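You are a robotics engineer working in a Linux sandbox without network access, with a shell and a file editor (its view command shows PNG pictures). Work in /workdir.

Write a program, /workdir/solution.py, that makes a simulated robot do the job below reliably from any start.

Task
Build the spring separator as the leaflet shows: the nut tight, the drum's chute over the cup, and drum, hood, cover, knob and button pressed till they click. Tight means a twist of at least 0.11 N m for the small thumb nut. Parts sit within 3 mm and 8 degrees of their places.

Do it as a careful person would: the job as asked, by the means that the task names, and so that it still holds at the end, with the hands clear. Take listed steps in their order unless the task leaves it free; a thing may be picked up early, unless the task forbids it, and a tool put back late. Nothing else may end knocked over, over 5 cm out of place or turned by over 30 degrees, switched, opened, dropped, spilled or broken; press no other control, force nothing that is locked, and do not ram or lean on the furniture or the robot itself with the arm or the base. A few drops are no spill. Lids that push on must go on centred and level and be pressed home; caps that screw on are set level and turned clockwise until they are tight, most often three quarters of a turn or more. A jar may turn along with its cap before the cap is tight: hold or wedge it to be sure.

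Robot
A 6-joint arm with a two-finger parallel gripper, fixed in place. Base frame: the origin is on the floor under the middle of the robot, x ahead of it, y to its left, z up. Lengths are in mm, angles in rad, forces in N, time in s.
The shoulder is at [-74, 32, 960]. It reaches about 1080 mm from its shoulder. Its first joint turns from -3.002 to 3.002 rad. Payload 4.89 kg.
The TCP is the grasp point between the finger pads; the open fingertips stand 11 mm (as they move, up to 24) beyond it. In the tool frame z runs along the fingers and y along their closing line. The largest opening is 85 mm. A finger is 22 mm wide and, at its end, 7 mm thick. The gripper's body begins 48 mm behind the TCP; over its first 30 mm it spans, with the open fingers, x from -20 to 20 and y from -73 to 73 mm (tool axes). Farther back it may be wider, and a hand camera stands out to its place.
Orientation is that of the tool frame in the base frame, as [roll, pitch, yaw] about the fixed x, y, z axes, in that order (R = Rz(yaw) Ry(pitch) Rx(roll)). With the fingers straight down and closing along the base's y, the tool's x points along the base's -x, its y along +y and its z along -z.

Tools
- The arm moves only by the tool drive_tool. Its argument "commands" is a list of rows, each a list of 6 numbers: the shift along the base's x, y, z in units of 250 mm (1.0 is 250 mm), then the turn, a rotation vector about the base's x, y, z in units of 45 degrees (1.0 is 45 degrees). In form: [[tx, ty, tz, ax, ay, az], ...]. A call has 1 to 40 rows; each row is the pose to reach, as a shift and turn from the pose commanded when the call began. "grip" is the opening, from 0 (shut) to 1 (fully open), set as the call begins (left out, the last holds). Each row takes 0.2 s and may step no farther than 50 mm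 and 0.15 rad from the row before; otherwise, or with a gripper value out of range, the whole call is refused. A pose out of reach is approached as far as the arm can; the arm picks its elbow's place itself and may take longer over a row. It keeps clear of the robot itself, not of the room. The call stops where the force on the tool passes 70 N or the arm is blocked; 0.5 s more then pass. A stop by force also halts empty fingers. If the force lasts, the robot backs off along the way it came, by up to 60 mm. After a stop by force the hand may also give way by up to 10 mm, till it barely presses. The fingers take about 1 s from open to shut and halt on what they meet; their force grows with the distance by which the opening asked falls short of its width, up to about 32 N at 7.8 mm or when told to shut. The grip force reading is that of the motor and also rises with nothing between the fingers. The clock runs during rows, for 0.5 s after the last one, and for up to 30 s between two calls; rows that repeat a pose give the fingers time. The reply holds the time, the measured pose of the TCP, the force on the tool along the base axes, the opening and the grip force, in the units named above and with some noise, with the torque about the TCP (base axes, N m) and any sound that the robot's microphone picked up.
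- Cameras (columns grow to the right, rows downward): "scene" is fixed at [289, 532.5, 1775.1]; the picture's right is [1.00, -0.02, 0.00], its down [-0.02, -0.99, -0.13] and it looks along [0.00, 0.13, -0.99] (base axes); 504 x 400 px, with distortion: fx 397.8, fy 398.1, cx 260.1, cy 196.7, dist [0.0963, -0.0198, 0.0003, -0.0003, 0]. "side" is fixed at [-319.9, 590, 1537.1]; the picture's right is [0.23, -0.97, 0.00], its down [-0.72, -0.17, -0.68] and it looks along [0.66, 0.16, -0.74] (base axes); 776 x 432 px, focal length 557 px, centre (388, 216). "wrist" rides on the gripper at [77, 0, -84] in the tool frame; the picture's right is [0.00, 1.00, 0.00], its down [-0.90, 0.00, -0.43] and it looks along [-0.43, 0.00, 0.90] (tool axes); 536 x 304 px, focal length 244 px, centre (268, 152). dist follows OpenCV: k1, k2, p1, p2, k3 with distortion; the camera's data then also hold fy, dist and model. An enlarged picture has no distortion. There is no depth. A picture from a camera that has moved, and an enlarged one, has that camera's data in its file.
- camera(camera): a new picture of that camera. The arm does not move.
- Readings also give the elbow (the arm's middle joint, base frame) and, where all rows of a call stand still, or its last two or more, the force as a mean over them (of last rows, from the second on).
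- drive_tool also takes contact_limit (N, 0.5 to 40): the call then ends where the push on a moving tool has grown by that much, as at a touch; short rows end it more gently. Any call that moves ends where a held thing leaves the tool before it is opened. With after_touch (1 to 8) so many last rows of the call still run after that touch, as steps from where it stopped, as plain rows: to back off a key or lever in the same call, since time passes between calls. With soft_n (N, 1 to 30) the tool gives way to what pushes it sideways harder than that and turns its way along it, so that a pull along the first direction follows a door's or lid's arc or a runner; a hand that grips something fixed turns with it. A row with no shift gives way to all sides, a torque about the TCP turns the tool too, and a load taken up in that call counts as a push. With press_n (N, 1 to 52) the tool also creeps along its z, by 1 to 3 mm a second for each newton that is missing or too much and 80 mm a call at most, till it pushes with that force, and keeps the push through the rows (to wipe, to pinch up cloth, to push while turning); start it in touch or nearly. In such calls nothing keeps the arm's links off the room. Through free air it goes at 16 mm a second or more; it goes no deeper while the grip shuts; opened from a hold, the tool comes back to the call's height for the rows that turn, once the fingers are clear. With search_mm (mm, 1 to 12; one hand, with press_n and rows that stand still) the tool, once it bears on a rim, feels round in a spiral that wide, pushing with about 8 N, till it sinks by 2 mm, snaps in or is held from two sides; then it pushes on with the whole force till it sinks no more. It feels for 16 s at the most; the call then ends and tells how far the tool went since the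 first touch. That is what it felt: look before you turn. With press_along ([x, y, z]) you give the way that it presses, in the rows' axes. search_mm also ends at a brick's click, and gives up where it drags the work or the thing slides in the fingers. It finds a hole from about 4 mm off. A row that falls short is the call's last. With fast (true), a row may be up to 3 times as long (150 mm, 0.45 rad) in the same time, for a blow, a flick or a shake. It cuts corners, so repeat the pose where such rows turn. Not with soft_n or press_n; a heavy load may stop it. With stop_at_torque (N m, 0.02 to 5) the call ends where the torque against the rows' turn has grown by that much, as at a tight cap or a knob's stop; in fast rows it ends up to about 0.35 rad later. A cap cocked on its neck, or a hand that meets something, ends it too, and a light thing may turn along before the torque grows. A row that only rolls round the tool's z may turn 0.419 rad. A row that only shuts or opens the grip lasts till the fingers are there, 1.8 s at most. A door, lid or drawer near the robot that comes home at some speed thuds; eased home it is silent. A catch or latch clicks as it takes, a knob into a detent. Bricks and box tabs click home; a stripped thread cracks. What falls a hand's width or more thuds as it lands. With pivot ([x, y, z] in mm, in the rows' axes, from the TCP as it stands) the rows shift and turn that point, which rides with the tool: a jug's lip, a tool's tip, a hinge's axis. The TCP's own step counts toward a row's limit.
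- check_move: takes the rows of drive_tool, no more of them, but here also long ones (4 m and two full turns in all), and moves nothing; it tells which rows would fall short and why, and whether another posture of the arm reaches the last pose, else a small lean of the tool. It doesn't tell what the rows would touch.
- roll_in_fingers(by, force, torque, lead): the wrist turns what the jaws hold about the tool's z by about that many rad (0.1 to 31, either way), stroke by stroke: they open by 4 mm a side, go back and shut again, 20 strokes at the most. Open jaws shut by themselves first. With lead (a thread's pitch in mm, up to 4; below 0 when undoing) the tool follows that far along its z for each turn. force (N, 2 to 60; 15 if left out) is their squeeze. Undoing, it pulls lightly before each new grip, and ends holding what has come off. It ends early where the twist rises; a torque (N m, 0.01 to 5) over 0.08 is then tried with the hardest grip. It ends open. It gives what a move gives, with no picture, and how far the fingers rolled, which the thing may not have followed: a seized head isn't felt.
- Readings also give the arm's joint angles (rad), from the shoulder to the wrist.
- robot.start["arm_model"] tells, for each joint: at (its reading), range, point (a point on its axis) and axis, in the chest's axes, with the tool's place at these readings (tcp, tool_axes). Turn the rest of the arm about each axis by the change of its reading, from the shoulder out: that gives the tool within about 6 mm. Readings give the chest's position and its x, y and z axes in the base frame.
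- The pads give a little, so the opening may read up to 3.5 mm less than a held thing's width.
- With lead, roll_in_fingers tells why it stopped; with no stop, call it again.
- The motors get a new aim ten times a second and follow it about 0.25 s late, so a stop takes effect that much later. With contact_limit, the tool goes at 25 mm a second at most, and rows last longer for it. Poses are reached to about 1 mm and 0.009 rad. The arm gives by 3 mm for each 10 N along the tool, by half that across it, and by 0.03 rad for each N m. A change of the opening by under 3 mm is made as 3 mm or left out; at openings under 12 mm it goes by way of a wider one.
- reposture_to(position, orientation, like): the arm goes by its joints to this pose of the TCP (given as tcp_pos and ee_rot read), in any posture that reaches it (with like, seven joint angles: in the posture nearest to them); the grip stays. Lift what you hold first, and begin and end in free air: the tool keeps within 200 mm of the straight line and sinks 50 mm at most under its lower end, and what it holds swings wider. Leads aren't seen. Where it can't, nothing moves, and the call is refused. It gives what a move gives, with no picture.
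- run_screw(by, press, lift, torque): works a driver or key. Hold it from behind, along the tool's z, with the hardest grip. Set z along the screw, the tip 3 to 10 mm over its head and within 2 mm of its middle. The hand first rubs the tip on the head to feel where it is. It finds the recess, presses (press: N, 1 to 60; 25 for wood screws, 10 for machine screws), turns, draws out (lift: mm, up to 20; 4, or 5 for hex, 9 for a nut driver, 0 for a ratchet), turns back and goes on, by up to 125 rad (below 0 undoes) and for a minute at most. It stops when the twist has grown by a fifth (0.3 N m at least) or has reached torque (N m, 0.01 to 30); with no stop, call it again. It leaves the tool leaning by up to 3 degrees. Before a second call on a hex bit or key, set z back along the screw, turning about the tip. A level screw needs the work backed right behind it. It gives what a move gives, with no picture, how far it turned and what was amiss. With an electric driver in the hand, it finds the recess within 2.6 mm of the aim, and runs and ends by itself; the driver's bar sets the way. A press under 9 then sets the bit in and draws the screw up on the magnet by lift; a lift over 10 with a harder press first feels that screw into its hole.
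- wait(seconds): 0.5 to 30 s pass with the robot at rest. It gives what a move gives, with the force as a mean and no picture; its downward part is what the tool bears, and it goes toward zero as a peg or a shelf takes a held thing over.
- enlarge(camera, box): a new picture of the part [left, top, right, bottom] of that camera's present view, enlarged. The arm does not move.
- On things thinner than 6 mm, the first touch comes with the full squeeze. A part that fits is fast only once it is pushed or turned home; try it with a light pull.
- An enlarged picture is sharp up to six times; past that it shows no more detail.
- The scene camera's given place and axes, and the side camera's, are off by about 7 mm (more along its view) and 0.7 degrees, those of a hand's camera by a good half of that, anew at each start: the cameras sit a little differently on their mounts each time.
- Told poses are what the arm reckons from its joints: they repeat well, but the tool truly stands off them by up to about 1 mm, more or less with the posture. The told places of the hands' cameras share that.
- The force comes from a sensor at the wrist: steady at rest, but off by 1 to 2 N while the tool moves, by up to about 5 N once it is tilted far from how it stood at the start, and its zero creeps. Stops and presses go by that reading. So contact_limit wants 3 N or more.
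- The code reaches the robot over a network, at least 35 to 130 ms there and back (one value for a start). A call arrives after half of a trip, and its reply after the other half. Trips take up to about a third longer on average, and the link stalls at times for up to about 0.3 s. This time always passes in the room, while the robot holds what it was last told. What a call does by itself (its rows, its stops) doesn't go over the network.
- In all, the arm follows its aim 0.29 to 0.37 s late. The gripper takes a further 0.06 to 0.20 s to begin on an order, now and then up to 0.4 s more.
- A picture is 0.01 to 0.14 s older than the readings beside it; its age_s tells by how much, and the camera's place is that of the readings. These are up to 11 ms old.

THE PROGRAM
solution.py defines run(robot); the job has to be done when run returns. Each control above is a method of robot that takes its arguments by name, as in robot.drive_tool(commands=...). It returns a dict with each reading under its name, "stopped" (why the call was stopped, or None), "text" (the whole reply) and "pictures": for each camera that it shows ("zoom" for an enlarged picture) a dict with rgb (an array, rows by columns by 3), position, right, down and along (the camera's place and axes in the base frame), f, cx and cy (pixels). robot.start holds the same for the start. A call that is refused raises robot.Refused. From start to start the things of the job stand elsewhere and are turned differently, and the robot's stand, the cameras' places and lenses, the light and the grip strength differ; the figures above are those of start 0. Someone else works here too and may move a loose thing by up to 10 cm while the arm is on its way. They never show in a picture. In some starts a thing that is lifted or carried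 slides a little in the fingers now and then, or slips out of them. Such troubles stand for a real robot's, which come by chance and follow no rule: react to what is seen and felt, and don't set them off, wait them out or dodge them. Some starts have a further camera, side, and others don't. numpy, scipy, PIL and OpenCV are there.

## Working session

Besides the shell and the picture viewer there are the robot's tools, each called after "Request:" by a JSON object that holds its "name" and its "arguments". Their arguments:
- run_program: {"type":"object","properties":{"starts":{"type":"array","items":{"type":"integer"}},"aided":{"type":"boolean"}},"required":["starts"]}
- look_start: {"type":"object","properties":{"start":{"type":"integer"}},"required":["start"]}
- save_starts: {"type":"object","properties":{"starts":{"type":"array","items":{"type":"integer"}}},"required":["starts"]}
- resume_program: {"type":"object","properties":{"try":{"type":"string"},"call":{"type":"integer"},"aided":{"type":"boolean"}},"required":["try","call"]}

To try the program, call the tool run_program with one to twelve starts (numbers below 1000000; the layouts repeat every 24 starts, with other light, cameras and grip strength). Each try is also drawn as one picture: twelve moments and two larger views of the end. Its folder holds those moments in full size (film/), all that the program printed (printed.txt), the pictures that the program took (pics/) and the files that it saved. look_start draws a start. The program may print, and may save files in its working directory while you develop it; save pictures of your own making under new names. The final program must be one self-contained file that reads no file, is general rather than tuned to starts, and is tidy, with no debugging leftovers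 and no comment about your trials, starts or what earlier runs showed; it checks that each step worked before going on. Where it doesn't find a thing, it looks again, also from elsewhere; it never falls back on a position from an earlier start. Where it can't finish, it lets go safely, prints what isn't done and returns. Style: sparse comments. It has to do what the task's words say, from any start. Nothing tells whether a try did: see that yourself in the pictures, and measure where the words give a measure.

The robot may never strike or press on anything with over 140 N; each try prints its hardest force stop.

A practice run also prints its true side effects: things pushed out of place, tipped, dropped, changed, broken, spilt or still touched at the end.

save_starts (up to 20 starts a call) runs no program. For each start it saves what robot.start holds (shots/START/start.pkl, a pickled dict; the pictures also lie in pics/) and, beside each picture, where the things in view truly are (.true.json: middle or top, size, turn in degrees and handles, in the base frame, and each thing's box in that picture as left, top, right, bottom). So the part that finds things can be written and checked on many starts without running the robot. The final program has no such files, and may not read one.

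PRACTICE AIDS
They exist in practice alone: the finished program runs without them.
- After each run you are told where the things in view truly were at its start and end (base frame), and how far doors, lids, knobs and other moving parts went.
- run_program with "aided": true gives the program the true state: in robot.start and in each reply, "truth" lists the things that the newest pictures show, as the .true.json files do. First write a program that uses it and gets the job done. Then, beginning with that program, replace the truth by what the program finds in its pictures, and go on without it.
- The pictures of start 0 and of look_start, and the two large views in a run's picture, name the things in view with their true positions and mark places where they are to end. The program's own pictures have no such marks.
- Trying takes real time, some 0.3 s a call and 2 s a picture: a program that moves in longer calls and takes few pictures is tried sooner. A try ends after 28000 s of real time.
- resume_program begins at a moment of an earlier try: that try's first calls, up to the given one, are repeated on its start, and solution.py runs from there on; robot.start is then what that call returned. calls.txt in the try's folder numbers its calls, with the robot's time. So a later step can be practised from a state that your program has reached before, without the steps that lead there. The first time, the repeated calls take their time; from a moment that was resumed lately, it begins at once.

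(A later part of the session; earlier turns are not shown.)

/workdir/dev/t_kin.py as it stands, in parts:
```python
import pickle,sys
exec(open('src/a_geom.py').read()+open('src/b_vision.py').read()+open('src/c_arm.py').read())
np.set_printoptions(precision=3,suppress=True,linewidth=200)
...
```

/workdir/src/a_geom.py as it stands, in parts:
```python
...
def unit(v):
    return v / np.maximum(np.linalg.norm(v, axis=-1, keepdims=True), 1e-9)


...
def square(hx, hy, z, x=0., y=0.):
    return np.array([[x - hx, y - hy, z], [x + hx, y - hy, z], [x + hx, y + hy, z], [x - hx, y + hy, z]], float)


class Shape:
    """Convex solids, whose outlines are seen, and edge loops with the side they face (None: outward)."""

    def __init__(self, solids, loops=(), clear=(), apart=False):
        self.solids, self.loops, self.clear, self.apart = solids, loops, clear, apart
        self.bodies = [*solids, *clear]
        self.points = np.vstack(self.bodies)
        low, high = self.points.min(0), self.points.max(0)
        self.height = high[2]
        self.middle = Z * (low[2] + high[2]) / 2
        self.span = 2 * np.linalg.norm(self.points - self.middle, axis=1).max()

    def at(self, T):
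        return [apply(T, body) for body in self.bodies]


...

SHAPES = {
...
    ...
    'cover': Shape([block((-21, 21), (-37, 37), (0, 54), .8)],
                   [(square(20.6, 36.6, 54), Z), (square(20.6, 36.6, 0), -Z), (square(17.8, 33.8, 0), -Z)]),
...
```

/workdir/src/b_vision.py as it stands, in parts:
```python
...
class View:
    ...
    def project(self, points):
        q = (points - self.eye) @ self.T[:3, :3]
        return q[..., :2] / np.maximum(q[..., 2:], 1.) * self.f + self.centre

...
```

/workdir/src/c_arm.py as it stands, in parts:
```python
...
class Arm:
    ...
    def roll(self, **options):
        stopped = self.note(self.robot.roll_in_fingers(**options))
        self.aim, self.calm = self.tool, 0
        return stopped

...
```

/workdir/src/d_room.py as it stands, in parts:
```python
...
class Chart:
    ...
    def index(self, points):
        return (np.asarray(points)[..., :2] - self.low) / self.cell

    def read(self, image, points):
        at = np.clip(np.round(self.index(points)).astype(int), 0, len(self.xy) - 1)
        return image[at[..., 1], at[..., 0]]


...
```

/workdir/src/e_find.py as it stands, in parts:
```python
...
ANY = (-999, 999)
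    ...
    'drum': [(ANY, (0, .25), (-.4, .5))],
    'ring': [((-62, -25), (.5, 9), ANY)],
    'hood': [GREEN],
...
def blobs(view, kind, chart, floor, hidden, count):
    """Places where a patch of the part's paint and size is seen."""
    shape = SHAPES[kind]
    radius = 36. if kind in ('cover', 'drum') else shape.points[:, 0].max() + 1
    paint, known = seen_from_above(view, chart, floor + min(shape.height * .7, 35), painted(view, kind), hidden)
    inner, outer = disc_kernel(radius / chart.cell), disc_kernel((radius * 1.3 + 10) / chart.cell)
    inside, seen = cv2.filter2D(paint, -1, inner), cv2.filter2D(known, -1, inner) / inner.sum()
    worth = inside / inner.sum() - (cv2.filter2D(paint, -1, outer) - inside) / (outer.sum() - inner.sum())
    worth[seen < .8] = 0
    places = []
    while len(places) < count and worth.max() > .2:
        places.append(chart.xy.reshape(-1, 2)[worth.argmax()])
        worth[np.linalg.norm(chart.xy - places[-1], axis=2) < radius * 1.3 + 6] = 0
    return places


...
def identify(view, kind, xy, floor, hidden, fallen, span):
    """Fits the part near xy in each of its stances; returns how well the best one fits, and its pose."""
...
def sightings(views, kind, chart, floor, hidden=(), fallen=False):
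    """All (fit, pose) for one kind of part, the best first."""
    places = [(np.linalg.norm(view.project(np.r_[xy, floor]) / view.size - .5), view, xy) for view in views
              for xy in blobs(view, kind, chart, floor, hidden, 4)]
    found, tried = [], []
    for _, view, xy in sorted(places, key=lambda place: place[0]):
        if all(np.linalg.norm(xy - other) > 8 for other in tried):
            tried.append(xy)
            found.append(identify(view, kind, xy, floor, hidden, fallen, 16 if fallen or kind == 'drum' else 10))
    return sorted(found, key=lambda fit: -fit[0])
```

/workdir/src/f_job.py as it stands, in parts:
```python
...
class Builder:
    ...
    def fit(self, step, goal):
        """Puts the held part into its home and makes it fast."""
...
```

View /workdir/pics/v.png

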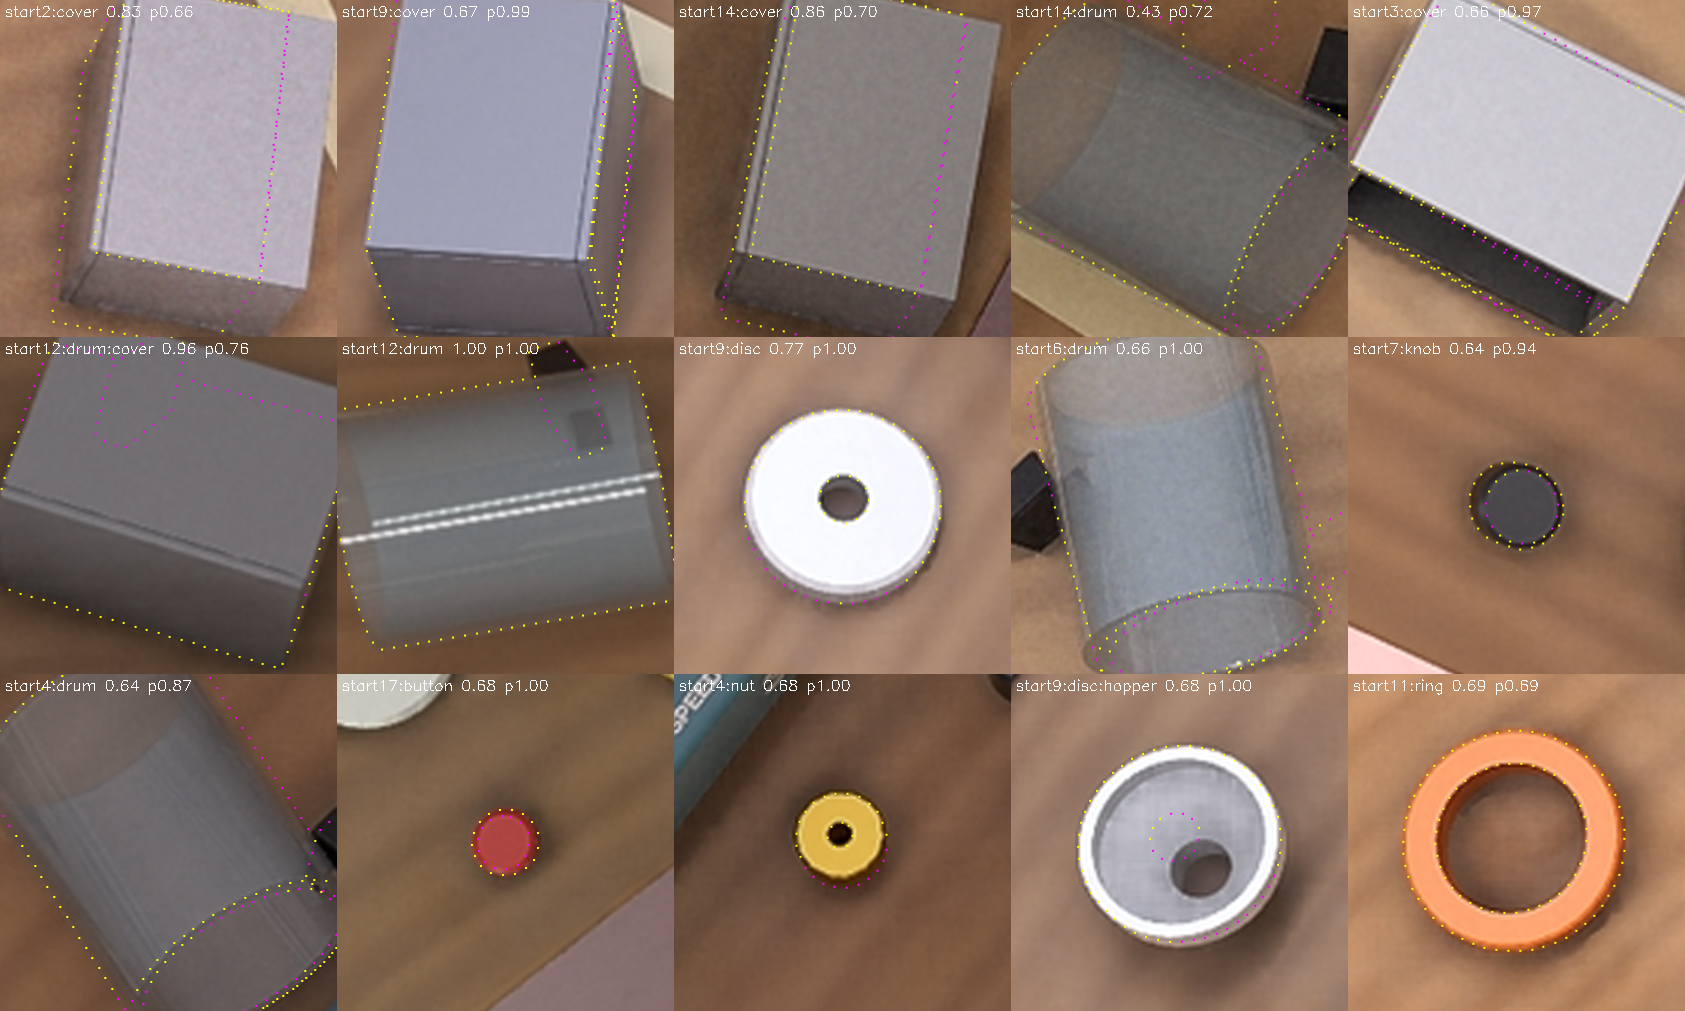

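```bash
cd /workdir && python - <<'E'
def rep(a,b):
    global s
    assert a in s,a
    s=s.replace(a,b)
s=open('src/a_geom.py').read()
rep("""                   [(square(20.6, 36.6, 54), Z), (square(20.6, 36.6, 0), -Z), (square(17.8, 33.8, 0), -Z)]),""",
"""                   [(square(20.6, 36.6, 54), Z), (square(20.6, 36.6, 0), -Z), (square(17.8, 33.8, 0), -Z),
                    *[(wall(a, b, 51), unit(np.r_[a + b, 0])) for a, b in zip(CORNERS, np.roll(CORNERS, 1, 0))]]),""")
rep("""class Shape:""","""def wall(a, b, top):
    return np.array([[*a, .3], [*b, .3], [*b, top], [*a, top]])


class Shape:""")
rep("""
SHAPES = {""","""CORNERS = square(20.8, 36.8, 0)[:, :2]

SHAPES = {""")
open('src/a_geom.py','w').write(s)
s=open('src/e_find.py').read()
i=s.index("    places = [(np.linalg")
s=s[:i]+'''    found, tried = [], []
    for xy in [xy for view in views for xy in blobs(view, kind, chart, floor, hidden, 6)]:
        if all(np.linalg.norm(xy - other) > 10 for other in tried):
            tried.append(xy)
            view = min(views, key=lambda v: abs(v.project(np.r_[xy, floor + 20]) / v.size - .5).max())
            found.append(identify(view, kind, xy, floor, hidden, fallen, 16 if fallen or kind == 'drum' else 10))
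    return sorted(found, key=lambda fit: -fit[0])
'''
rep("'ring': [((-62, -25), (.5, 9), ANY)]","'ring': [((-62, -25), (.5, 9), ANY), ((-62, -25), (.42, 9), (.1, 9))]")
rep("worth.max() > .2","worth.max() > (.3 if kind in ('cover', 'drum') else .2)")
open('src/e_find.py','w').write(s)
E
time python dev/t_find.py
```

```text
013_start10
  dis 1.00/0.81hop; rot 1.00; nut 0.76/0.40@368; bat 0.90 0.87/0.52@356; but 0.69/0.67@422; kno 0.91/0.57hoo; cov 0.94/0.53dru; cup 0.98; dru 0.80/0.51@402; rin 1.00; hoo 1.00; hop 0.99/0.70dis; 23s
013_start11
  dis 1.00/0.82hop; rot 1.00; nut 0.77/0.60@350; bat 0.93 0.97/0.50@278; but 0.89; kno 0.91/0.58hoo; cov 0.97/0.58dru; cup 0.98; dru 0.76/0.43cov; rin 1.00; hoo 1.00; hop 0.99/0.70dis; 24s
013_start2
  dis 1.00/0.70hop; rot 1.00; nut 0.76/0.56@294; bat 0.89 0.94/0.56@339; but 0.73; kno 1.00/0.54hoo; cov 0.42 e5 A90/0.60dru; cup 0.96; dru 0.83 A180/0.40@467; rin 1.00; hoo 1.00; hop 0.98/0.70dis; 31s
013_start4
  dis 1.00/0.83hop; rot 1.00; nut 0.68/0.50@379; bat 0.94 0.92/0.45@361; but 0.79/0.68@425; kno 0.93/0.43@377; cov 0.88/0.49dru; cup 0.97; dru 0.69/0.49cov; rin 1.00; hoo 0.98; hop 0.98/0.66dis; 24s
013_start8
  dis 1.00/0.86hop; rot 1.00; nut 1.00/0.44@324; bat 0.90 0.88/0.58@368; but 0.79; kno 0.82/0.63hoo; cov 0.92; cup 0.97; dru 0.93/0.50cov; rin 1.00; hoo 1.00; hop 0.93/0.70dis; 20s
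013_start9
  dis 0.77/0.80hop; rot 1.00; nut 0.91/0.59@342; bat 0.90 0.89/0.51@381; but 0.91/0.74@455; kno 0.89/0.57hoo; cov 0.98/0.44@406; cup 0.98; dru 0.79/0.42@405; rin 1.00; hoo 1.00; hop 0.98/0.61dis; 34s
014_start1
  dis 0.85/0.67hop; rot 1.00; nut 1.00/0.56@292; bat 0.90 0.97/0.52@287; but 0.74/0.48@429; kno 0.78/0.40@182; cov 0.95/0.40dru; cup 0.96; dru 0.84/0.79cov; rin 1.00; hoo 1.00; hop 0.99/0.66dis; 28s
014_start12
  dis 1.00/0.83hop; rot 1.00; nut 0.81/0.63@375; bat 0.83 0.89/0.49@304; but 0.76; kno 0.84/0.39bat; cov 0.93/0.60dru; cup 0.99; dru 0.85/0.46@457; rin 0.99; hoo 0.97; hop 0.95/0.63dis; 26s
014_start13
  dis 1.00/0.83hop; rot 1.00; nut 0.80/0.55@368; bat 0.94 0.96/0.59@291; but 0.85/0.50@468; kno 1.00/0.42@387; cov 0.81/0.46dru; cup 0.97; dru 0.82/0.54@395; rin 0.96; hoo 0.93; hop 0.99/0.70dis; 25s
014_start14
  dis 1.00/0.79hop; rot 1.00; nut 0.94/0.52@381; bat 0.73 0.87/0.43@293; but 0.75/0.59@361; kno 0.96/0.63@380; cov 0.88; cup 0.98; dru 0.49/0.48cov; rin 1.00/0.36@407; hoo 1.00; hop 0.97/0.69dis; 28s
014_start15
  dis 1.00/0.83hop; rot 1.00; nut 0.84/0.49@322; bat 0.88 0.93/0.55@369; but 0.76/0.51@465; kno 0.98/0.36@371; cov 0.89/0.41dru; cup 0.98; dru 0.93/0.44cov; rin 1.00; hoo 0.87; hop 0.98/0.65dis; 24s
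014_start16
  dis 0.78/0.72hop; rot 1.00; nut 0.80/0.55@471; bat 0.90 0.91/0.67@306; but 0.77; kno 0.89/0.40@280; cov 0.88/0.43dru; cup 0.95; dru 0.84/0.50cov; rin 1.00; hoo 0.94; hop 0.97/0.68dis; 32s
014_start17
  dis 1.00/0.77hop; rot 1.00; nut 1.00/0.56@329; bat 0.94 0.95/0.53@254; but 0.65/0.59@407; kno 0.91/0.58hoo; cov 0.88/0.36@445; cup 0.98; dru 0.90/0.50cov; rin 1.00; hoo 0.95; hop 0.97/0.72dis; 25s
014_start3
  dis 0.91/0.83hop; rot 1.00; nut 0.82/0.60@319; bat 0.98 0.96/0.48@310; but 1.00; kno 0.93/0.56@253; cov 0.91/0.42@233; cup 0.94; dru 0.69/0.52@423; rin 1.00; hoo 0.93; hop 0.98/0.73dis; 25s
014_start6
  dis 1.00/0.67hop; rot 1.00; nut 0.72/0.42@365; bat 0.92 0.89/0.47@347; but 0.88; kno 1.00/0.41@384; cov 0.98/0.47dru; cup 0.98; dru 0.67 A175/0.60cov; rin 0.95; hoo 0.93; hop 0.98/0.67dis; 22s
014_start7
  dis 1.00/0.83hop; rot 1.00/0.74@408; nut 0.90/0.48@355; bat 0.95 0.95/0.58@295; but 0.69/0.55@414; kno 0.64/0.51hoo; cov 0.94/0.49dru; cup 0.98; dru 0.67 A180/0.38@336; rin 1.00; hoo 0.86; hop 0.98/0.73dis; 25s
real	3m40.549s
user	6m51.728s
sys	0m1.728s
```

```bash
cd /workdir && ls && wc -l src/*.py dev/*.py && cat mk.sh && cat src/a_geom.py
```

```text
dev
mk.sh
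pics
runs
shots
solution.py
src
start0
   220 src/a_geom.py
   280 src/b_vision.py
   202 src/c_arm.py
    90 src/d_room.py
   114 src/e_find.py
   514 src/f_job.py
    26 dev/aided.py
    37 dev/e2.py
    25 dev/e3.py
    47 dev/e4.py
    18 dev/e5.py
    70 dev/efit.py
    14 dev/g2.py
    29 dev/g3.py
    44 dev/g4.py
    16 dev/g5.py
    17 dev/g6.py
    47 dev/geo0.py
    29 dev/geo1.py
    58 dev/hook.py
    62 dev/lib.py
    44 dev/mini.py
    18 dev/mont.py
    28 dev/sets.py
    17 dev/show.py
    16 dev/stat.py
    10 dev/t_cal.py
    38 dev/t_col.py
    19 dev/t_col2.py
    17 dev/t_conv.py
    29 dev/t_find.py
    14 dev/t_find2.py
    14 dev/t_kin.py
    19 dev/t_scale.py
    10 dev/t_start.py
    17 dev/t_z.py
    10 dev/v1.py
    15 dev/v2.py
  2294 total
#!/bin/bash
cd /workdir; cat src/*.py "$@" > solution.py && python -c "import solution"
"""Builds the spring separator: finds each part, fits its outline, places it and checks it."""
from functools import cached_property

import cv2
import numpy as np
from scipy.spatial.transform import Rotation

X, Y, Z = np.eye(3)
PI = np.pi


class Trouble(Exception):
    """A step did not work; it may be tried again."""


class Lost(Trouble):
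    """The part is no longer in the fingers."""


# ---------------------------------------------------------------- poses

def unit(v):
    return v / np.maximum(np.linalg.norm(v, axis=-1, keepdims=True), 1e-9)


def wrap(a, period=2 * PI):
    return (a + period / 2) % period - period / 2


def turn(v):
    return Rotation.from_rotvec(v).as_matrix()


def turn_between(a, b):
    axis = np.cross(a, b)
    return turn(unit(axis) * np.arctan2(np.linalg.norm(axis), a @ b))


def pose(p=(0, 0, 0), R=np.eye(3)):
    T = np.eye(4)
    T[:3, :3], T[:3, 3] = R, p
    return T


def inverse(T):
    return pose(-T[:3, :3].T @ T[:3, 3], T[:3, :3].T)


def apply(T, points):
    return np.asarray(points, float) @ T[:3, :3].T + T[:3, 3]


def shifted(T, by):
    return pose(T[:3, 3] + by, T[:3, :3])


def spin_between(A, B):
    return Rotation.from_matrix(B[:3, :3] @ A[:3, :3].T).as_rotvec()


def between(A, B, share):
    return pose(A[:3, 3] + (B[:3, 3] - A[:3, 3]) * share, turn(spin_between(A, B) * share) @ A[:3, :3])


def spun(T, angles):
    """The pose turned about the vertical through its origin."""
    return [pose(T[:3, 3], turn(Z * a) @ T[:3, :3]) for a in angles]


def is_upright(T):
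    return T[2, 2] > .9


def heading(v):
    return np.arctan2(v[1], v[0])


def level(a):
    return np.array([np.cos(a), np.sin(a), 0.])


def angle(a, b):
    return np.arccos(np.clip(a @ b, -1, 1))


def tool_axes(yaw, tilt=0.):
    """The camera's side faces yaw; with tilt > 0 the fingers point that way too."""
    return turn(Z * yaw) @ np.diag([1., -1, -1]) @ turn(Y * tilt)


def reach_out(width):
    """How far the fingertips stand beyond the TCP."""
    return np.interp(width, [0, 22, 34, 44, 52, 60, 68, 76, 85],
                     [24.3, 24.6, 24.2, 23.2, 22, 20.4, 18.2, 15.4, 11.6])


# ---------------------------------------------------------------- shapes (mm, origin under the middle)

def circle(r, z, x=0., y=0., n=48):
    a = np.arange(n) * 2 * PI / n
    return np.c_[x + r * np.cos(a), y + r * np.sin(a), np.full(n, float(z))]


def lathe(profile, x=0., y=0.):
    return np.vstack([circle(r, z, x, y) for r, z in profile])


def block(xs, ys, zs, bevel=0.):
    corners = np.array([[x, y, z] for x in xs for y in ys for z in zs], float)
    if not bevel:
        return corners
    inward = -np.sign(corners - corners.mean(0)) * bevel
    return np.vstack([corners + inward * k for k in [*(1 - np.eye(3)), np.full(3, .42)]])


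def square(hx, hy, z, x=0., y=0.):
    return np.array([[x - hx, y - hy, z], [x + hx, y - hy, z], [x + hx, y + hy, z], [x - hx, y + hy, z]], float)


def wall(a, b, top):
    return np.array([[*a, .3], [*b, .3], [*b, top], [*a, top]])


class Shape:
    """Convex solids, whose outlines are seen, and edge loops with the side they face (None: outward)."""

    def __init__(self, solids, loops=(), clear=(), apart=False):
        self.solids, self.loops, self.clear, self.apart = solids, loops, clear, apart
        self.bodies = [*solids, *clear]
        self.points = np.vstack(self.bodies)
        low, high = self.points.min(0), self.points.max(0)
        self.height = high[2]
        self.middle = Z * (low[2] + high[2]) / 2
        self.span = 2 * np.linalg.norm(self.points - self.middle, axis=1).max()

    def at(self, T):
        return [apply(T, body) for body in self.bodies]


SPINDLE, CUP_RING, HOLDER = (-62., 5.), (6.1, 5.1), (78.4, 18.15)
RUN_PIN, SPEED_PIN = (28.2, -43.), (78.4, -42.05)
WELLS = [(78.4, 1.85), (78.4, 34.45)]
DECK = 41.6


def on_deck(profile, at):
    return lathe([(r, DECK + z) for r, z in profile], *at)


PIN = [(3, 0), (3, 8.4), (2, 9.4)]
BASE = Shape(
    [block((-110, 110), (-60, 60), (1.5, DECK), 2.4),
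     on_deck([(26.1, 0), (26.1, 4.7)], CUP_RING),
     block((61.55, 95.25), (-14.85, 51.15), (DECK, DECK + 13.3)),
     on_deck(PIN, RUN_PIN), on_deck(PIN, SPEED_PIN),
     on_deck([(6, 0), (6, 9.1), (5, 10.1)], SPINDLE),
     block((-64.95, -59.05), (2.05, 7.95), (DECK + 10, DECK + 23.6)),
     on_deck([(3, 23.6), (3, 34.7), (2, 35.7)], SPINDLE)],
    [(circle(23.2, DECK + 4.7, *CUP_RING), Z), (circle(2, DECK + 35.7, *SPINDLE), Z),
     *[(circle(2, DECK + 9.4, *pin), Z) for pin in (RUN_PIN, SPEED_PIN)],
     *[(circle(14.25, DECK + 13.3, *well), Z) for well in WELLS]],
    apart=True)


def round_shape(profiles, tops=(), bottoms=()):
    return Shape([lathe(p) for p in profiles],
                 [(circle(r, z), Z) for r, z in tops] + [(circle(r, z), -Z) for r, z in bottoms])


CHUTE = apply(pose((32.3, 0, 60), turn(Y * .36)), block((0, 21.7), (-10.2, 10.2), (-8, 0)))
CORNERS = square(20.8, 36.8, 0)[:, :2]

SHAPES = {
    'disc': round_shape([[(25.5, 0), (25.5, 8.4), (23.85, 10)]], [(6.5, 10)], [(7, 0)]),
    'rotor': Shape([lathe([(21.9, 1), (21.9, 5)]), lathe([(8.35, 0), (8.35, 14.25)]),
                    block((-21.45, 21.45), (-1.92, 1.92), (5, 11)),
                    block((-1.92, 1.92), (-21.45, 21.45), (5, 11))],
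                   [(square(3.6, 3.6, 14.25), Z), (circle(8.35, 14.25), Z), (square(3.6, 3.6, 0), -Z)]),
    'nut': round_shape([[(10.85, 4), (11.35, 4.5), (11.35, 13), (10.85, 14)], [(7.2, 0), (7.2, 4)]],
                       [(3.25, 14)], [(3.25, 0), (7, 0)]),
    'battery': Shape([lathe([(13.03, 0), (13.03, 46.9), (12.03, 48.1)]), lathe([(3.3, 48.1), (3.3, 50)])],
                     [(circle(12.03, 48.1), Z), (circle(13, 32.4), None), (circle(13, 46.6), None)]),
    'button': round_shape([[(8.53, 0), (8.53, 13.1), (7, 14.6)]], [(7, 14.6)], [(3.2, 0)]),
    'knob': round_shape([[(11, 0), (11, 16.15), (9.52, 17.6)]], [(9.52, 17.6)], [(3.2, 0)]),
    'cover': Shape([block((-21, 21), (-37, 37), (0, 54), .8)],
                   [(square(20.6, 36.6, 54), Z), (square(20.6, 36.6, 0), -Z), (square(17.8, 33.8, 0), -Z),
                    *[(wall(a, b, 51), unit(np.r_[a + b, 0])) for a, b in zip(CORNERS, np.roll(CORNERS, 1, 0))]]),
    'cup': round_shape([[(22.33, .5), (22.33, 35.5), (21.4, 36)]], [(19.3, 36)]),
    'drum': Shape([CHUTE], [(circle(r, z), side) for r in (26.33, 29.52) for z, side in ((0, -Z), (72, Z))],
                  [lathe([(29.52, 0), (29.52, 72)])]),
    'ring': round_shape([[(29.55, 8), (29.55, 17.1), (28.55, 18.1)], [(24.6, 0), (25.6, 1), (25.6, 8)]],
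                        [(20.45, 18.1)], [(20.45, 0)]),
    'hood': round_shape([[(29.5, 8), (29.5, 19.05), (28.5, 20.05)], [(18.8, 0), (19.8, 1), (19.8, 8)]],
                        [(11.63, 20.05)], [(11.65, 0), (19, 0)]),
    'hopper': round_shape([[(15.8, 12), (25.15, 27.3), (25.15, 36.6)], [(11.1, 0), (11.1, 12)]],
                          [(22, 36.6), (25.15, 36.6)], [(8, 0), (11, 0)]),
}
SHAPES['base'] = BASE


def kind_of(name):
    return name.split()[-1]


def shape_of(name):
    return SHAPES[kind_of(name)]


def pad(width, side):
    a = np.linspace(0, PI / 2, 6)
    tip = reach_out(width)
    edge = [(k * (6.15 + 4.75 * np.cos(b)), tip - 4.75 * (1 - np.sin(b))) for k in (-1, 1) for b in a]
    edge += [(10.9, tip - 38), (-10.9, tip - 38)]
    return np.array([(x, side * (width / 2 + y), z) for x, z in edge for y in (0, 6.55)])


def finger_back(width, side):
    tip, half = reach_out(width), width / 2
    return np.vstack([block((-9, 9), (side * (half + 6), side * (half + 14)), (tip - 30, tip - 5)),
                      block((-18, 18), (side * half, side * (half + 32)), (tip - 60, tip - 42))])
```

```bash
cd /workdir && cat src/b_vision.py
```

```text
# ---------------------------------------------------------------- pictures and outline fitting

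WOOD = np.float32([.235, -.24, 0])


class View:
    """One picture with its camera's pose (columns: right, down, along)."""

    def __init__(self, picture, T=None):
        self.rgb = np.ascontiguousarray(picture['rgb'])
        self.f = picture['f']
        self.centre = np.array([picture['cx'], picture['cy']]) - .5
        self.size = np.array(self.rgb.shape[1::-1])
        axes = np.stack([picture[k] for k in ('right', 'down', 'along')], 1)
        self.told = pose(picture['position'], Rotation.from_matrix(axes).as_matrix())
        self.T = self.told if T is None else T
        if np.any(picture.get('dist', 0)):
            K = np.array([[self.f, 0, self.centre[0]], [0, picture.get('fy', self.f), self.centre[1]], [0, 0, 1]])
            plain = K.copy()
            plain[1, 1] = self.f
            self.rgb = cv2.undistort(self.rgb, K, np.asarray(picture['dist'], float), None, plain)
        lab = cv2.cvtColor(self.rgb.astype(np.float32) / 255, cv2.COLOR_RGB2Lab)
        self.lab = cv2.GaussianBlur(lab * np.float32([1, 1.4, 1.4]), (0, 0), .8)
        self.hand = []
        self.blurs, self.paints = {}, {}

    @property
    def eye(self):
        return self.T[:3, 3]

    @cached_property
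    def tint(self):
        """Per pixel: red against green, blue against green, and lightness; balanced on the table's wood."""
        r, g, b = np.moveaxis(np.log(cv2.GaussianBlur(np.float32(self.rgb), (0, 0), .8) + 8), -1, 0)
        tint = np.stack([r - g, b - g, (r + g + b) / 3], -1)
        some = tint[::4, ::4].reshape(-1, 3)
        wood = np.float32([.28, -.27, np.median(some[:, 2])])
        for within in (.16, .11, .07, .05):
            near = np.linalg.norm(some[:, :2] - wood[:2], axis=1) < within
            if near.mean() > .04:
                wood = np.median(some[near], 0)
        return tint - wood + WOOD

    @cached_property
    def colours(self):
        """Hue (degrees), saturation and lightness."""
        u, v, light = np.moveaxis(self.tint, -1, 0)
        return np.degrees(np.arctan2(v, u)), np.hypot(u, v), light

    def blurred(self, by):
        if by not in self.blurs:
            self.blurs[by] = cv2.GaussianBlur(self.lab, (0, 0), by)
        return self.blurs[by]

    def mask(self, solids, grow=0):
        """The pixels that the solids cover."""
        mask = np.zeros(self.rgb.shape[:2], np.uint8)
        for solid in solids:
            uv = np.clip(self.project(solid), -2e4, 2e4)
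            cv2.fillConvexPoly(mask, np.int32(np.round(uv[hull_order(uv)])), 1)
        return cv2.dilate(mask, np.ones((2 * grow + 1,) * 2)) > 0

    def project(self, points):
        q = (points - self.eye) @ self.T[:3, :3]
        return q[..., :2] / np.maximum(q[..., 2:], 1.) * self.f + self.centre

    def scale(self, point):
        return self.f / max((point - self.eye) @ self.T[:3, 2], 1.)

    def holds(self, uv, border=3):
        u, v = uv[..., 0], uv[..., 1]
        return (u > border) & (v > border) & (u < self.size[0] - 1 - border) & (v < self.size[1] - 1 - border)

    def pull(self, points, normals):
        """How far each point moves along its normal in the picture, per mm in the room."""
        q = (points - self.eye) @ self.T[:3, :3]
        g = np.c_[normals, -(normals * q[:, :2]).sum(1) / q[:, 2]] * (self.f / q[:, 2:])
        return g @ self.T[:3, :3].T

    def contrast(self, uv, normals, reach, step=.5):
        """The edge strength along each normal, from -reach to reach px."""
        s = np.arange(-reach - 1, reach + 1 + step / 2, step)
        along = np.c_[-normals[:, 1], normals[:, 0]]
        at = uv[:, None] + normals[:, None] * s[None, :, None]
        colour = sum(sample(self.lab, at + k * along[:, None]) for k in (-1.5, 0, 1.5)) / 3
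        n = int(round(1 / step))
        return s[n:-n], np.linalg.norm(colour[:, 2 * n:] - colour[:, :-2 * n], axis=2) / 2


def sample(image, uv):
    uv = np.float32(uv)
    flat = uv if uv.ndim == 3 else uv[None]
    out = cv2.remap(image, flat[..., 0], flat[..., 1], cv2.INTER_LINEAR, borderMode=cv2.BORDER_REPLICATE)
    return out if uv.ndim == 3 else out[0]


def hull_order(uv):
    return cv2.convexHull(np.float32(uv), returnPoints=False)[:, 0]


def depth_in(hull, uv):
    """How far inside a convex polygon the points lie, in px."""
    side = unit(np.roll(hull, -1, 0) - hull)
    return (side[:, 0] * (uv[:, 1:] - hull[:, 1]) - side[:, 1] * (uv[:, :1] - hull[:, 0])).min(1)


def trace(view, points, step):
    """Evenly spaced samples along a closed line: their places in the room and normals in the picture."""
    uv = view.project(points)
    side = np.roll(uv, -1, 0) - uv
    length = np.maximum(np.linalg.norm(side, axis=1), 1e-6)
    ends = np.r_[0, np.cumsum(length)]
    s = np.arange(step / 2, ends[-1], max(step, ends[-1] / 160))
    i = np.searchsorted(ends, s, 'right') - 1
    t = ((s - ends[i]) / length[i])[:, None]
    return points[i] * (1 - t) + np.roll(points, -1, 0)[i] * t, side[i, ::-1] * [1, -1] / length[i, None]


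def outline(view, shape, T, blockers=(), step=4.):
    """The shape's edges that the view should show."""
    rims = [s[hull_order(view.project(s))] for s in shape.at(T)]
    hulls = [view.project(r) for r in rims[:len(shape.solids)]]
    points, normals = [], []
    for i, rim in enumerate(rims):
        p, n = trace(view, rim, step)
        uv, keep = view.project(p), np.ones(len(p), bool)
        for j, hull in enumerate(hulls):
            if j != i and not (shape.apart and j == 0):
                keep &= depth_in(hull, uv) < -1
        points.append(p[keep])
        normals.append(n[keep])
    for loop, side in shape.loops:
        loop = apply(T, loop)
        p, n = trace(view, loop, step)
        facing = unit(p - loop.mean(0)) if side is None else T[:3, :3] @ side
        keep = (unit(view.eye - p) * facing).sum(1) > .15
        points.append(p[keep])
        normals.append(n[keep])
    points, normals = np.vstack(points), np.vstack(normals)
    uv = view.project(points)
    keep = view.holds(uv)
    for solid in [*blockers, *view.hand]:
        seen = view.project(solid)
        keep &= (depth_in(seen[hull_order(seen)], uv) < -2.5) | (points[:, 2] > solid[:, 2].max())
    return points[keep], normals[keep]


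def find_edges(view, points, normals, reach):
    """Per sample, the offset in px of the clearest edge nearby, and its strength."""
    s, g = view.contrast(view.project(points), normals, reach + 1)
    peak = (g[:, 1:-1] >= g[:, :-2]) & (g[:, 1:-1] > g[:, 2:])
    worth = peak * np.sqrt(g[:, 1:-1]) * np.exp(-(s[1:-1] / reach) ** 2)
    j, i = worth.argmax(1) + 1, np.arange(len(points))
    a, b, c = g[i, j - 1], g[i, j], g[i, j + 1]
    fine = np.clip(.5 * (a - c) / np.minimum(a - 2 * b + c, -1e-6), -1, 1)
    return s[j] + fine * .5, b * (worth.max(1) > 0)


def edge_terms(view, shape, T, blockers, reach):
    points, normals = outline(view, shape, T, blockers)
    if len(points) < 8:
        return np.zeros((0, 3)), np.zeros((0, 3)), np.zeros(0), np.zeros(0)
    offset, strength = find_edges(view, points, normals, reach)
    weight = (strength > .7) / (1 + (offset / max(reach / 3, .7)) ** 2)
    return points, view.pull(points, normals), offset, weight


def borne_out(view, shape, T, blockers=(), within=1.6):
    """For each of the shape's edge samples, how strongly the picture shows it."""
    points, normals = outline(view, shape, T, blockers)
    if len(points) < 10:
        return np.zeros(10)
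    offset, strength = find_edges(view, points, normals, 2 * within + 1)
    return strength * (abs(offset) < within)


def support(view, shape, T, blockers=(), within=1.6):
    return float(np.mean(borne_out(view, shape, T, blockers, within) > .7))


def slide_search(view, shape, T, ways, span, blockers=(), step=None):
    """The shift along two ways, within span mm, that lays the outline on the strongest edges."""
    scale = view.scale(T[:3, 3])
    step = step or max(1.5 / scale, span / 25)
    coarse = max(1., round(step * scale / .75) / 2)
    points, normals = outline(view, shape, T, blockers, 4 * coarse)
    if len(points) < 10:
        return T, 0.
    grid = np.arange(-span, span + step / 2, step)
    shifts = np.stack(np.meshgrid(grid, grid), -1).reshape(-1, 2) @ np.array(ways)
    q = np.float32((points - view.eye) @ view.T[:3, :3]) + np.float32(shifts @ view.T[:3, :3])[:, None]
    at = q[..., :2] * (view.f / np.maximum(q[..., 2:], 1)) + np.float32(view.centre)
    lab, across = view.blurred(.7 * coarse), np.float32(normals * coarse)
    change = sample(lab, at + across) - sample(lab, at - across)
    g = np.sqrt(np.einsum('ijk,ijk->ij', change, change))
    score = (g / (g + 6) * view.holds(at)).mean(1)
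    best = score.argmax()
    return shifted(T, shifts[best]), float(score[best])


def refine(views, shape, T, spread, frame=np.eye(3), blockers=(), reaches=(8, 5, 3, 2, 2)):
    """Fits a pose. spread: how far it may move (mm) and turn (rad) along the frame's axes."""
    spread = np.asarray(spread, float)
    moved = np.zeros(6)
    for reach in reaches:
        pivot = apply(T, shape.middle)
        A, b = np.eye(6), -moved
        for view in views:
            points, g, offset, weight = edge_terms(view, shape, T, blockers, reach)
            J = np.c_[g @ frame, np.cross(points - pivot, g) @ frame] * spread
            weight = weight * .15
            A, b = A + J.T @ (J * weight[:, None]), b + J.T @ (offset * weight)
        step = np.linalg.solve(A, b)
        moved += step
        step = step * spread
        T = pose(pivot + frame @ step[:3], turn(frame @ step[3:])) @ pose(-pivot) @ T
    return T


def locate_base(view, T, span, blockers=()):
    """Fits the base to one view, from a guess that may be off by span mm and a few degrees."""
    found = [slide_search(view, BASE, S, [X, Y], span, blockers) for S in spun(T, np.radians([0, -2, 2, -4, 4]))]
    T = max(found, key=lambda pair: pair[1])[0]
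    return refine([view], BASE, T, [5, 5, 8, 0, 0, .05], blockers=blockers, reaches=(12, 10, 8, 5, 3))


def mount_step(mount, base, sightings):
    """One step of the joint fit of camera mount and base. sightings: (view, on the base?, edge terms)."""
    prior = np.array([4, 4, 4, .008, .008, .008, 20, 20, 20, .1])
    off = inverse(Arm.MOUNT) @ mount
    A = np.diag(prior ** -2.)
    b = -np.r_[off[:3, 3], Rotation.from_matrix(off[:3, :3]).as_rotvec(), np.zeros(4)] / prior ** 2
    for view, on_base, (points, g, offset, weight) in sightings:
        R = view.T[:3, :3]
        J = np.c_[-g @ R, -np.cross(points - view.eye, g) @ R,
                  g * on_base, np.cross(points - base[:3, 3], g)[:, 2] * on_base]
        weight = weight * .15
        A, b = A + J.T @ (J * weight[:, None]), b + J.T @ (offset * weight)
    step = np.linalg.solve(A, b)
    mount = mount @ pose(step[:3], turn(step[3:6]))
    for view, _, _ in sightings:
        view.T = view.tool @ mount
    return mount, pose(base[:3, 3] + step[6:9], turn(Z * step[9]) @ base[:3, :3])


def point_terms(view, points, uv):
    """Like edge_terms, for points whose places in the picture are known."""
    twice = np.repeat(points, 2, 0)
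    g = view.pull(twice, np.tile(np.eye(2), (len(points), 1)))
    return twice, g, (uv - view.project(points)).ravel(), np.ones(len(twice))


def fit_mount(views, tips, base):
    """Fits the hand camera's mount and the base's pose together. tips: a view of the open fingers."""
    mount, body, marks = Arm.MOUNT, BASE.solids[0], []
    for view in views:
        view.T = view.tool @ mount
        base = locate_base(view, base, 30)
        marks.append(view.project(apply(base, body)))
    for reach in (0, 0, 6, 4, 3):
        mount, base = mount_step(mount, base, [
            (view, 1, edge_terms(view, BASE, base, (), reach) if reach else point_terms(view, apply(base, body), uv))
            for view, uv in zip(views, marks)])
    # Rolling the hand tells all but the camera's height, which the fingertips give.
    pads = Shape([pad(tips.width, side) for side in (-1, 1)])
    tips.hand = [apply(tips.tool, block(*span)) for side in (-1, 1) for span in
                 [((-12, 12), (side * 49.7, side * 70), (-30, 6)), ((-20, 20), (side * 40, side * 70), (-50, -16))]]
    tips.T = tips.tool @ mount
    axes = tips.tool[:3, :3]
    found = [slide_search(tips, pads, shifted(tips.tool, axes[:, 1] * y), [axes[:, 2], axes[:, 0] / 12], 14, step=.4)
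             for y in (-.6, 0, .6)]
    seen = refine([tips], pads, max(found, key=lambda pair: pair[1])[0], [1, 1, 2, 0, 0, .004], axes, reaches=(4, 3, 2, 2))
    quality, corners = support(tips, pads, seen), pads.points[::8]
    marks = tips.project(apply(seen, corners))
    for reach in (6, 3, 2):
        mount, base = mount_step(mount, base, [(tips, 0, point_terms(tips, apply(tips.tool, corners), marks))] + [
            (view, 1, edge_terms(view, BASE, base, (), reach)) for view in views])
    return mount, base, min(quality, *(support(view, BASE, base) for view in views))
```

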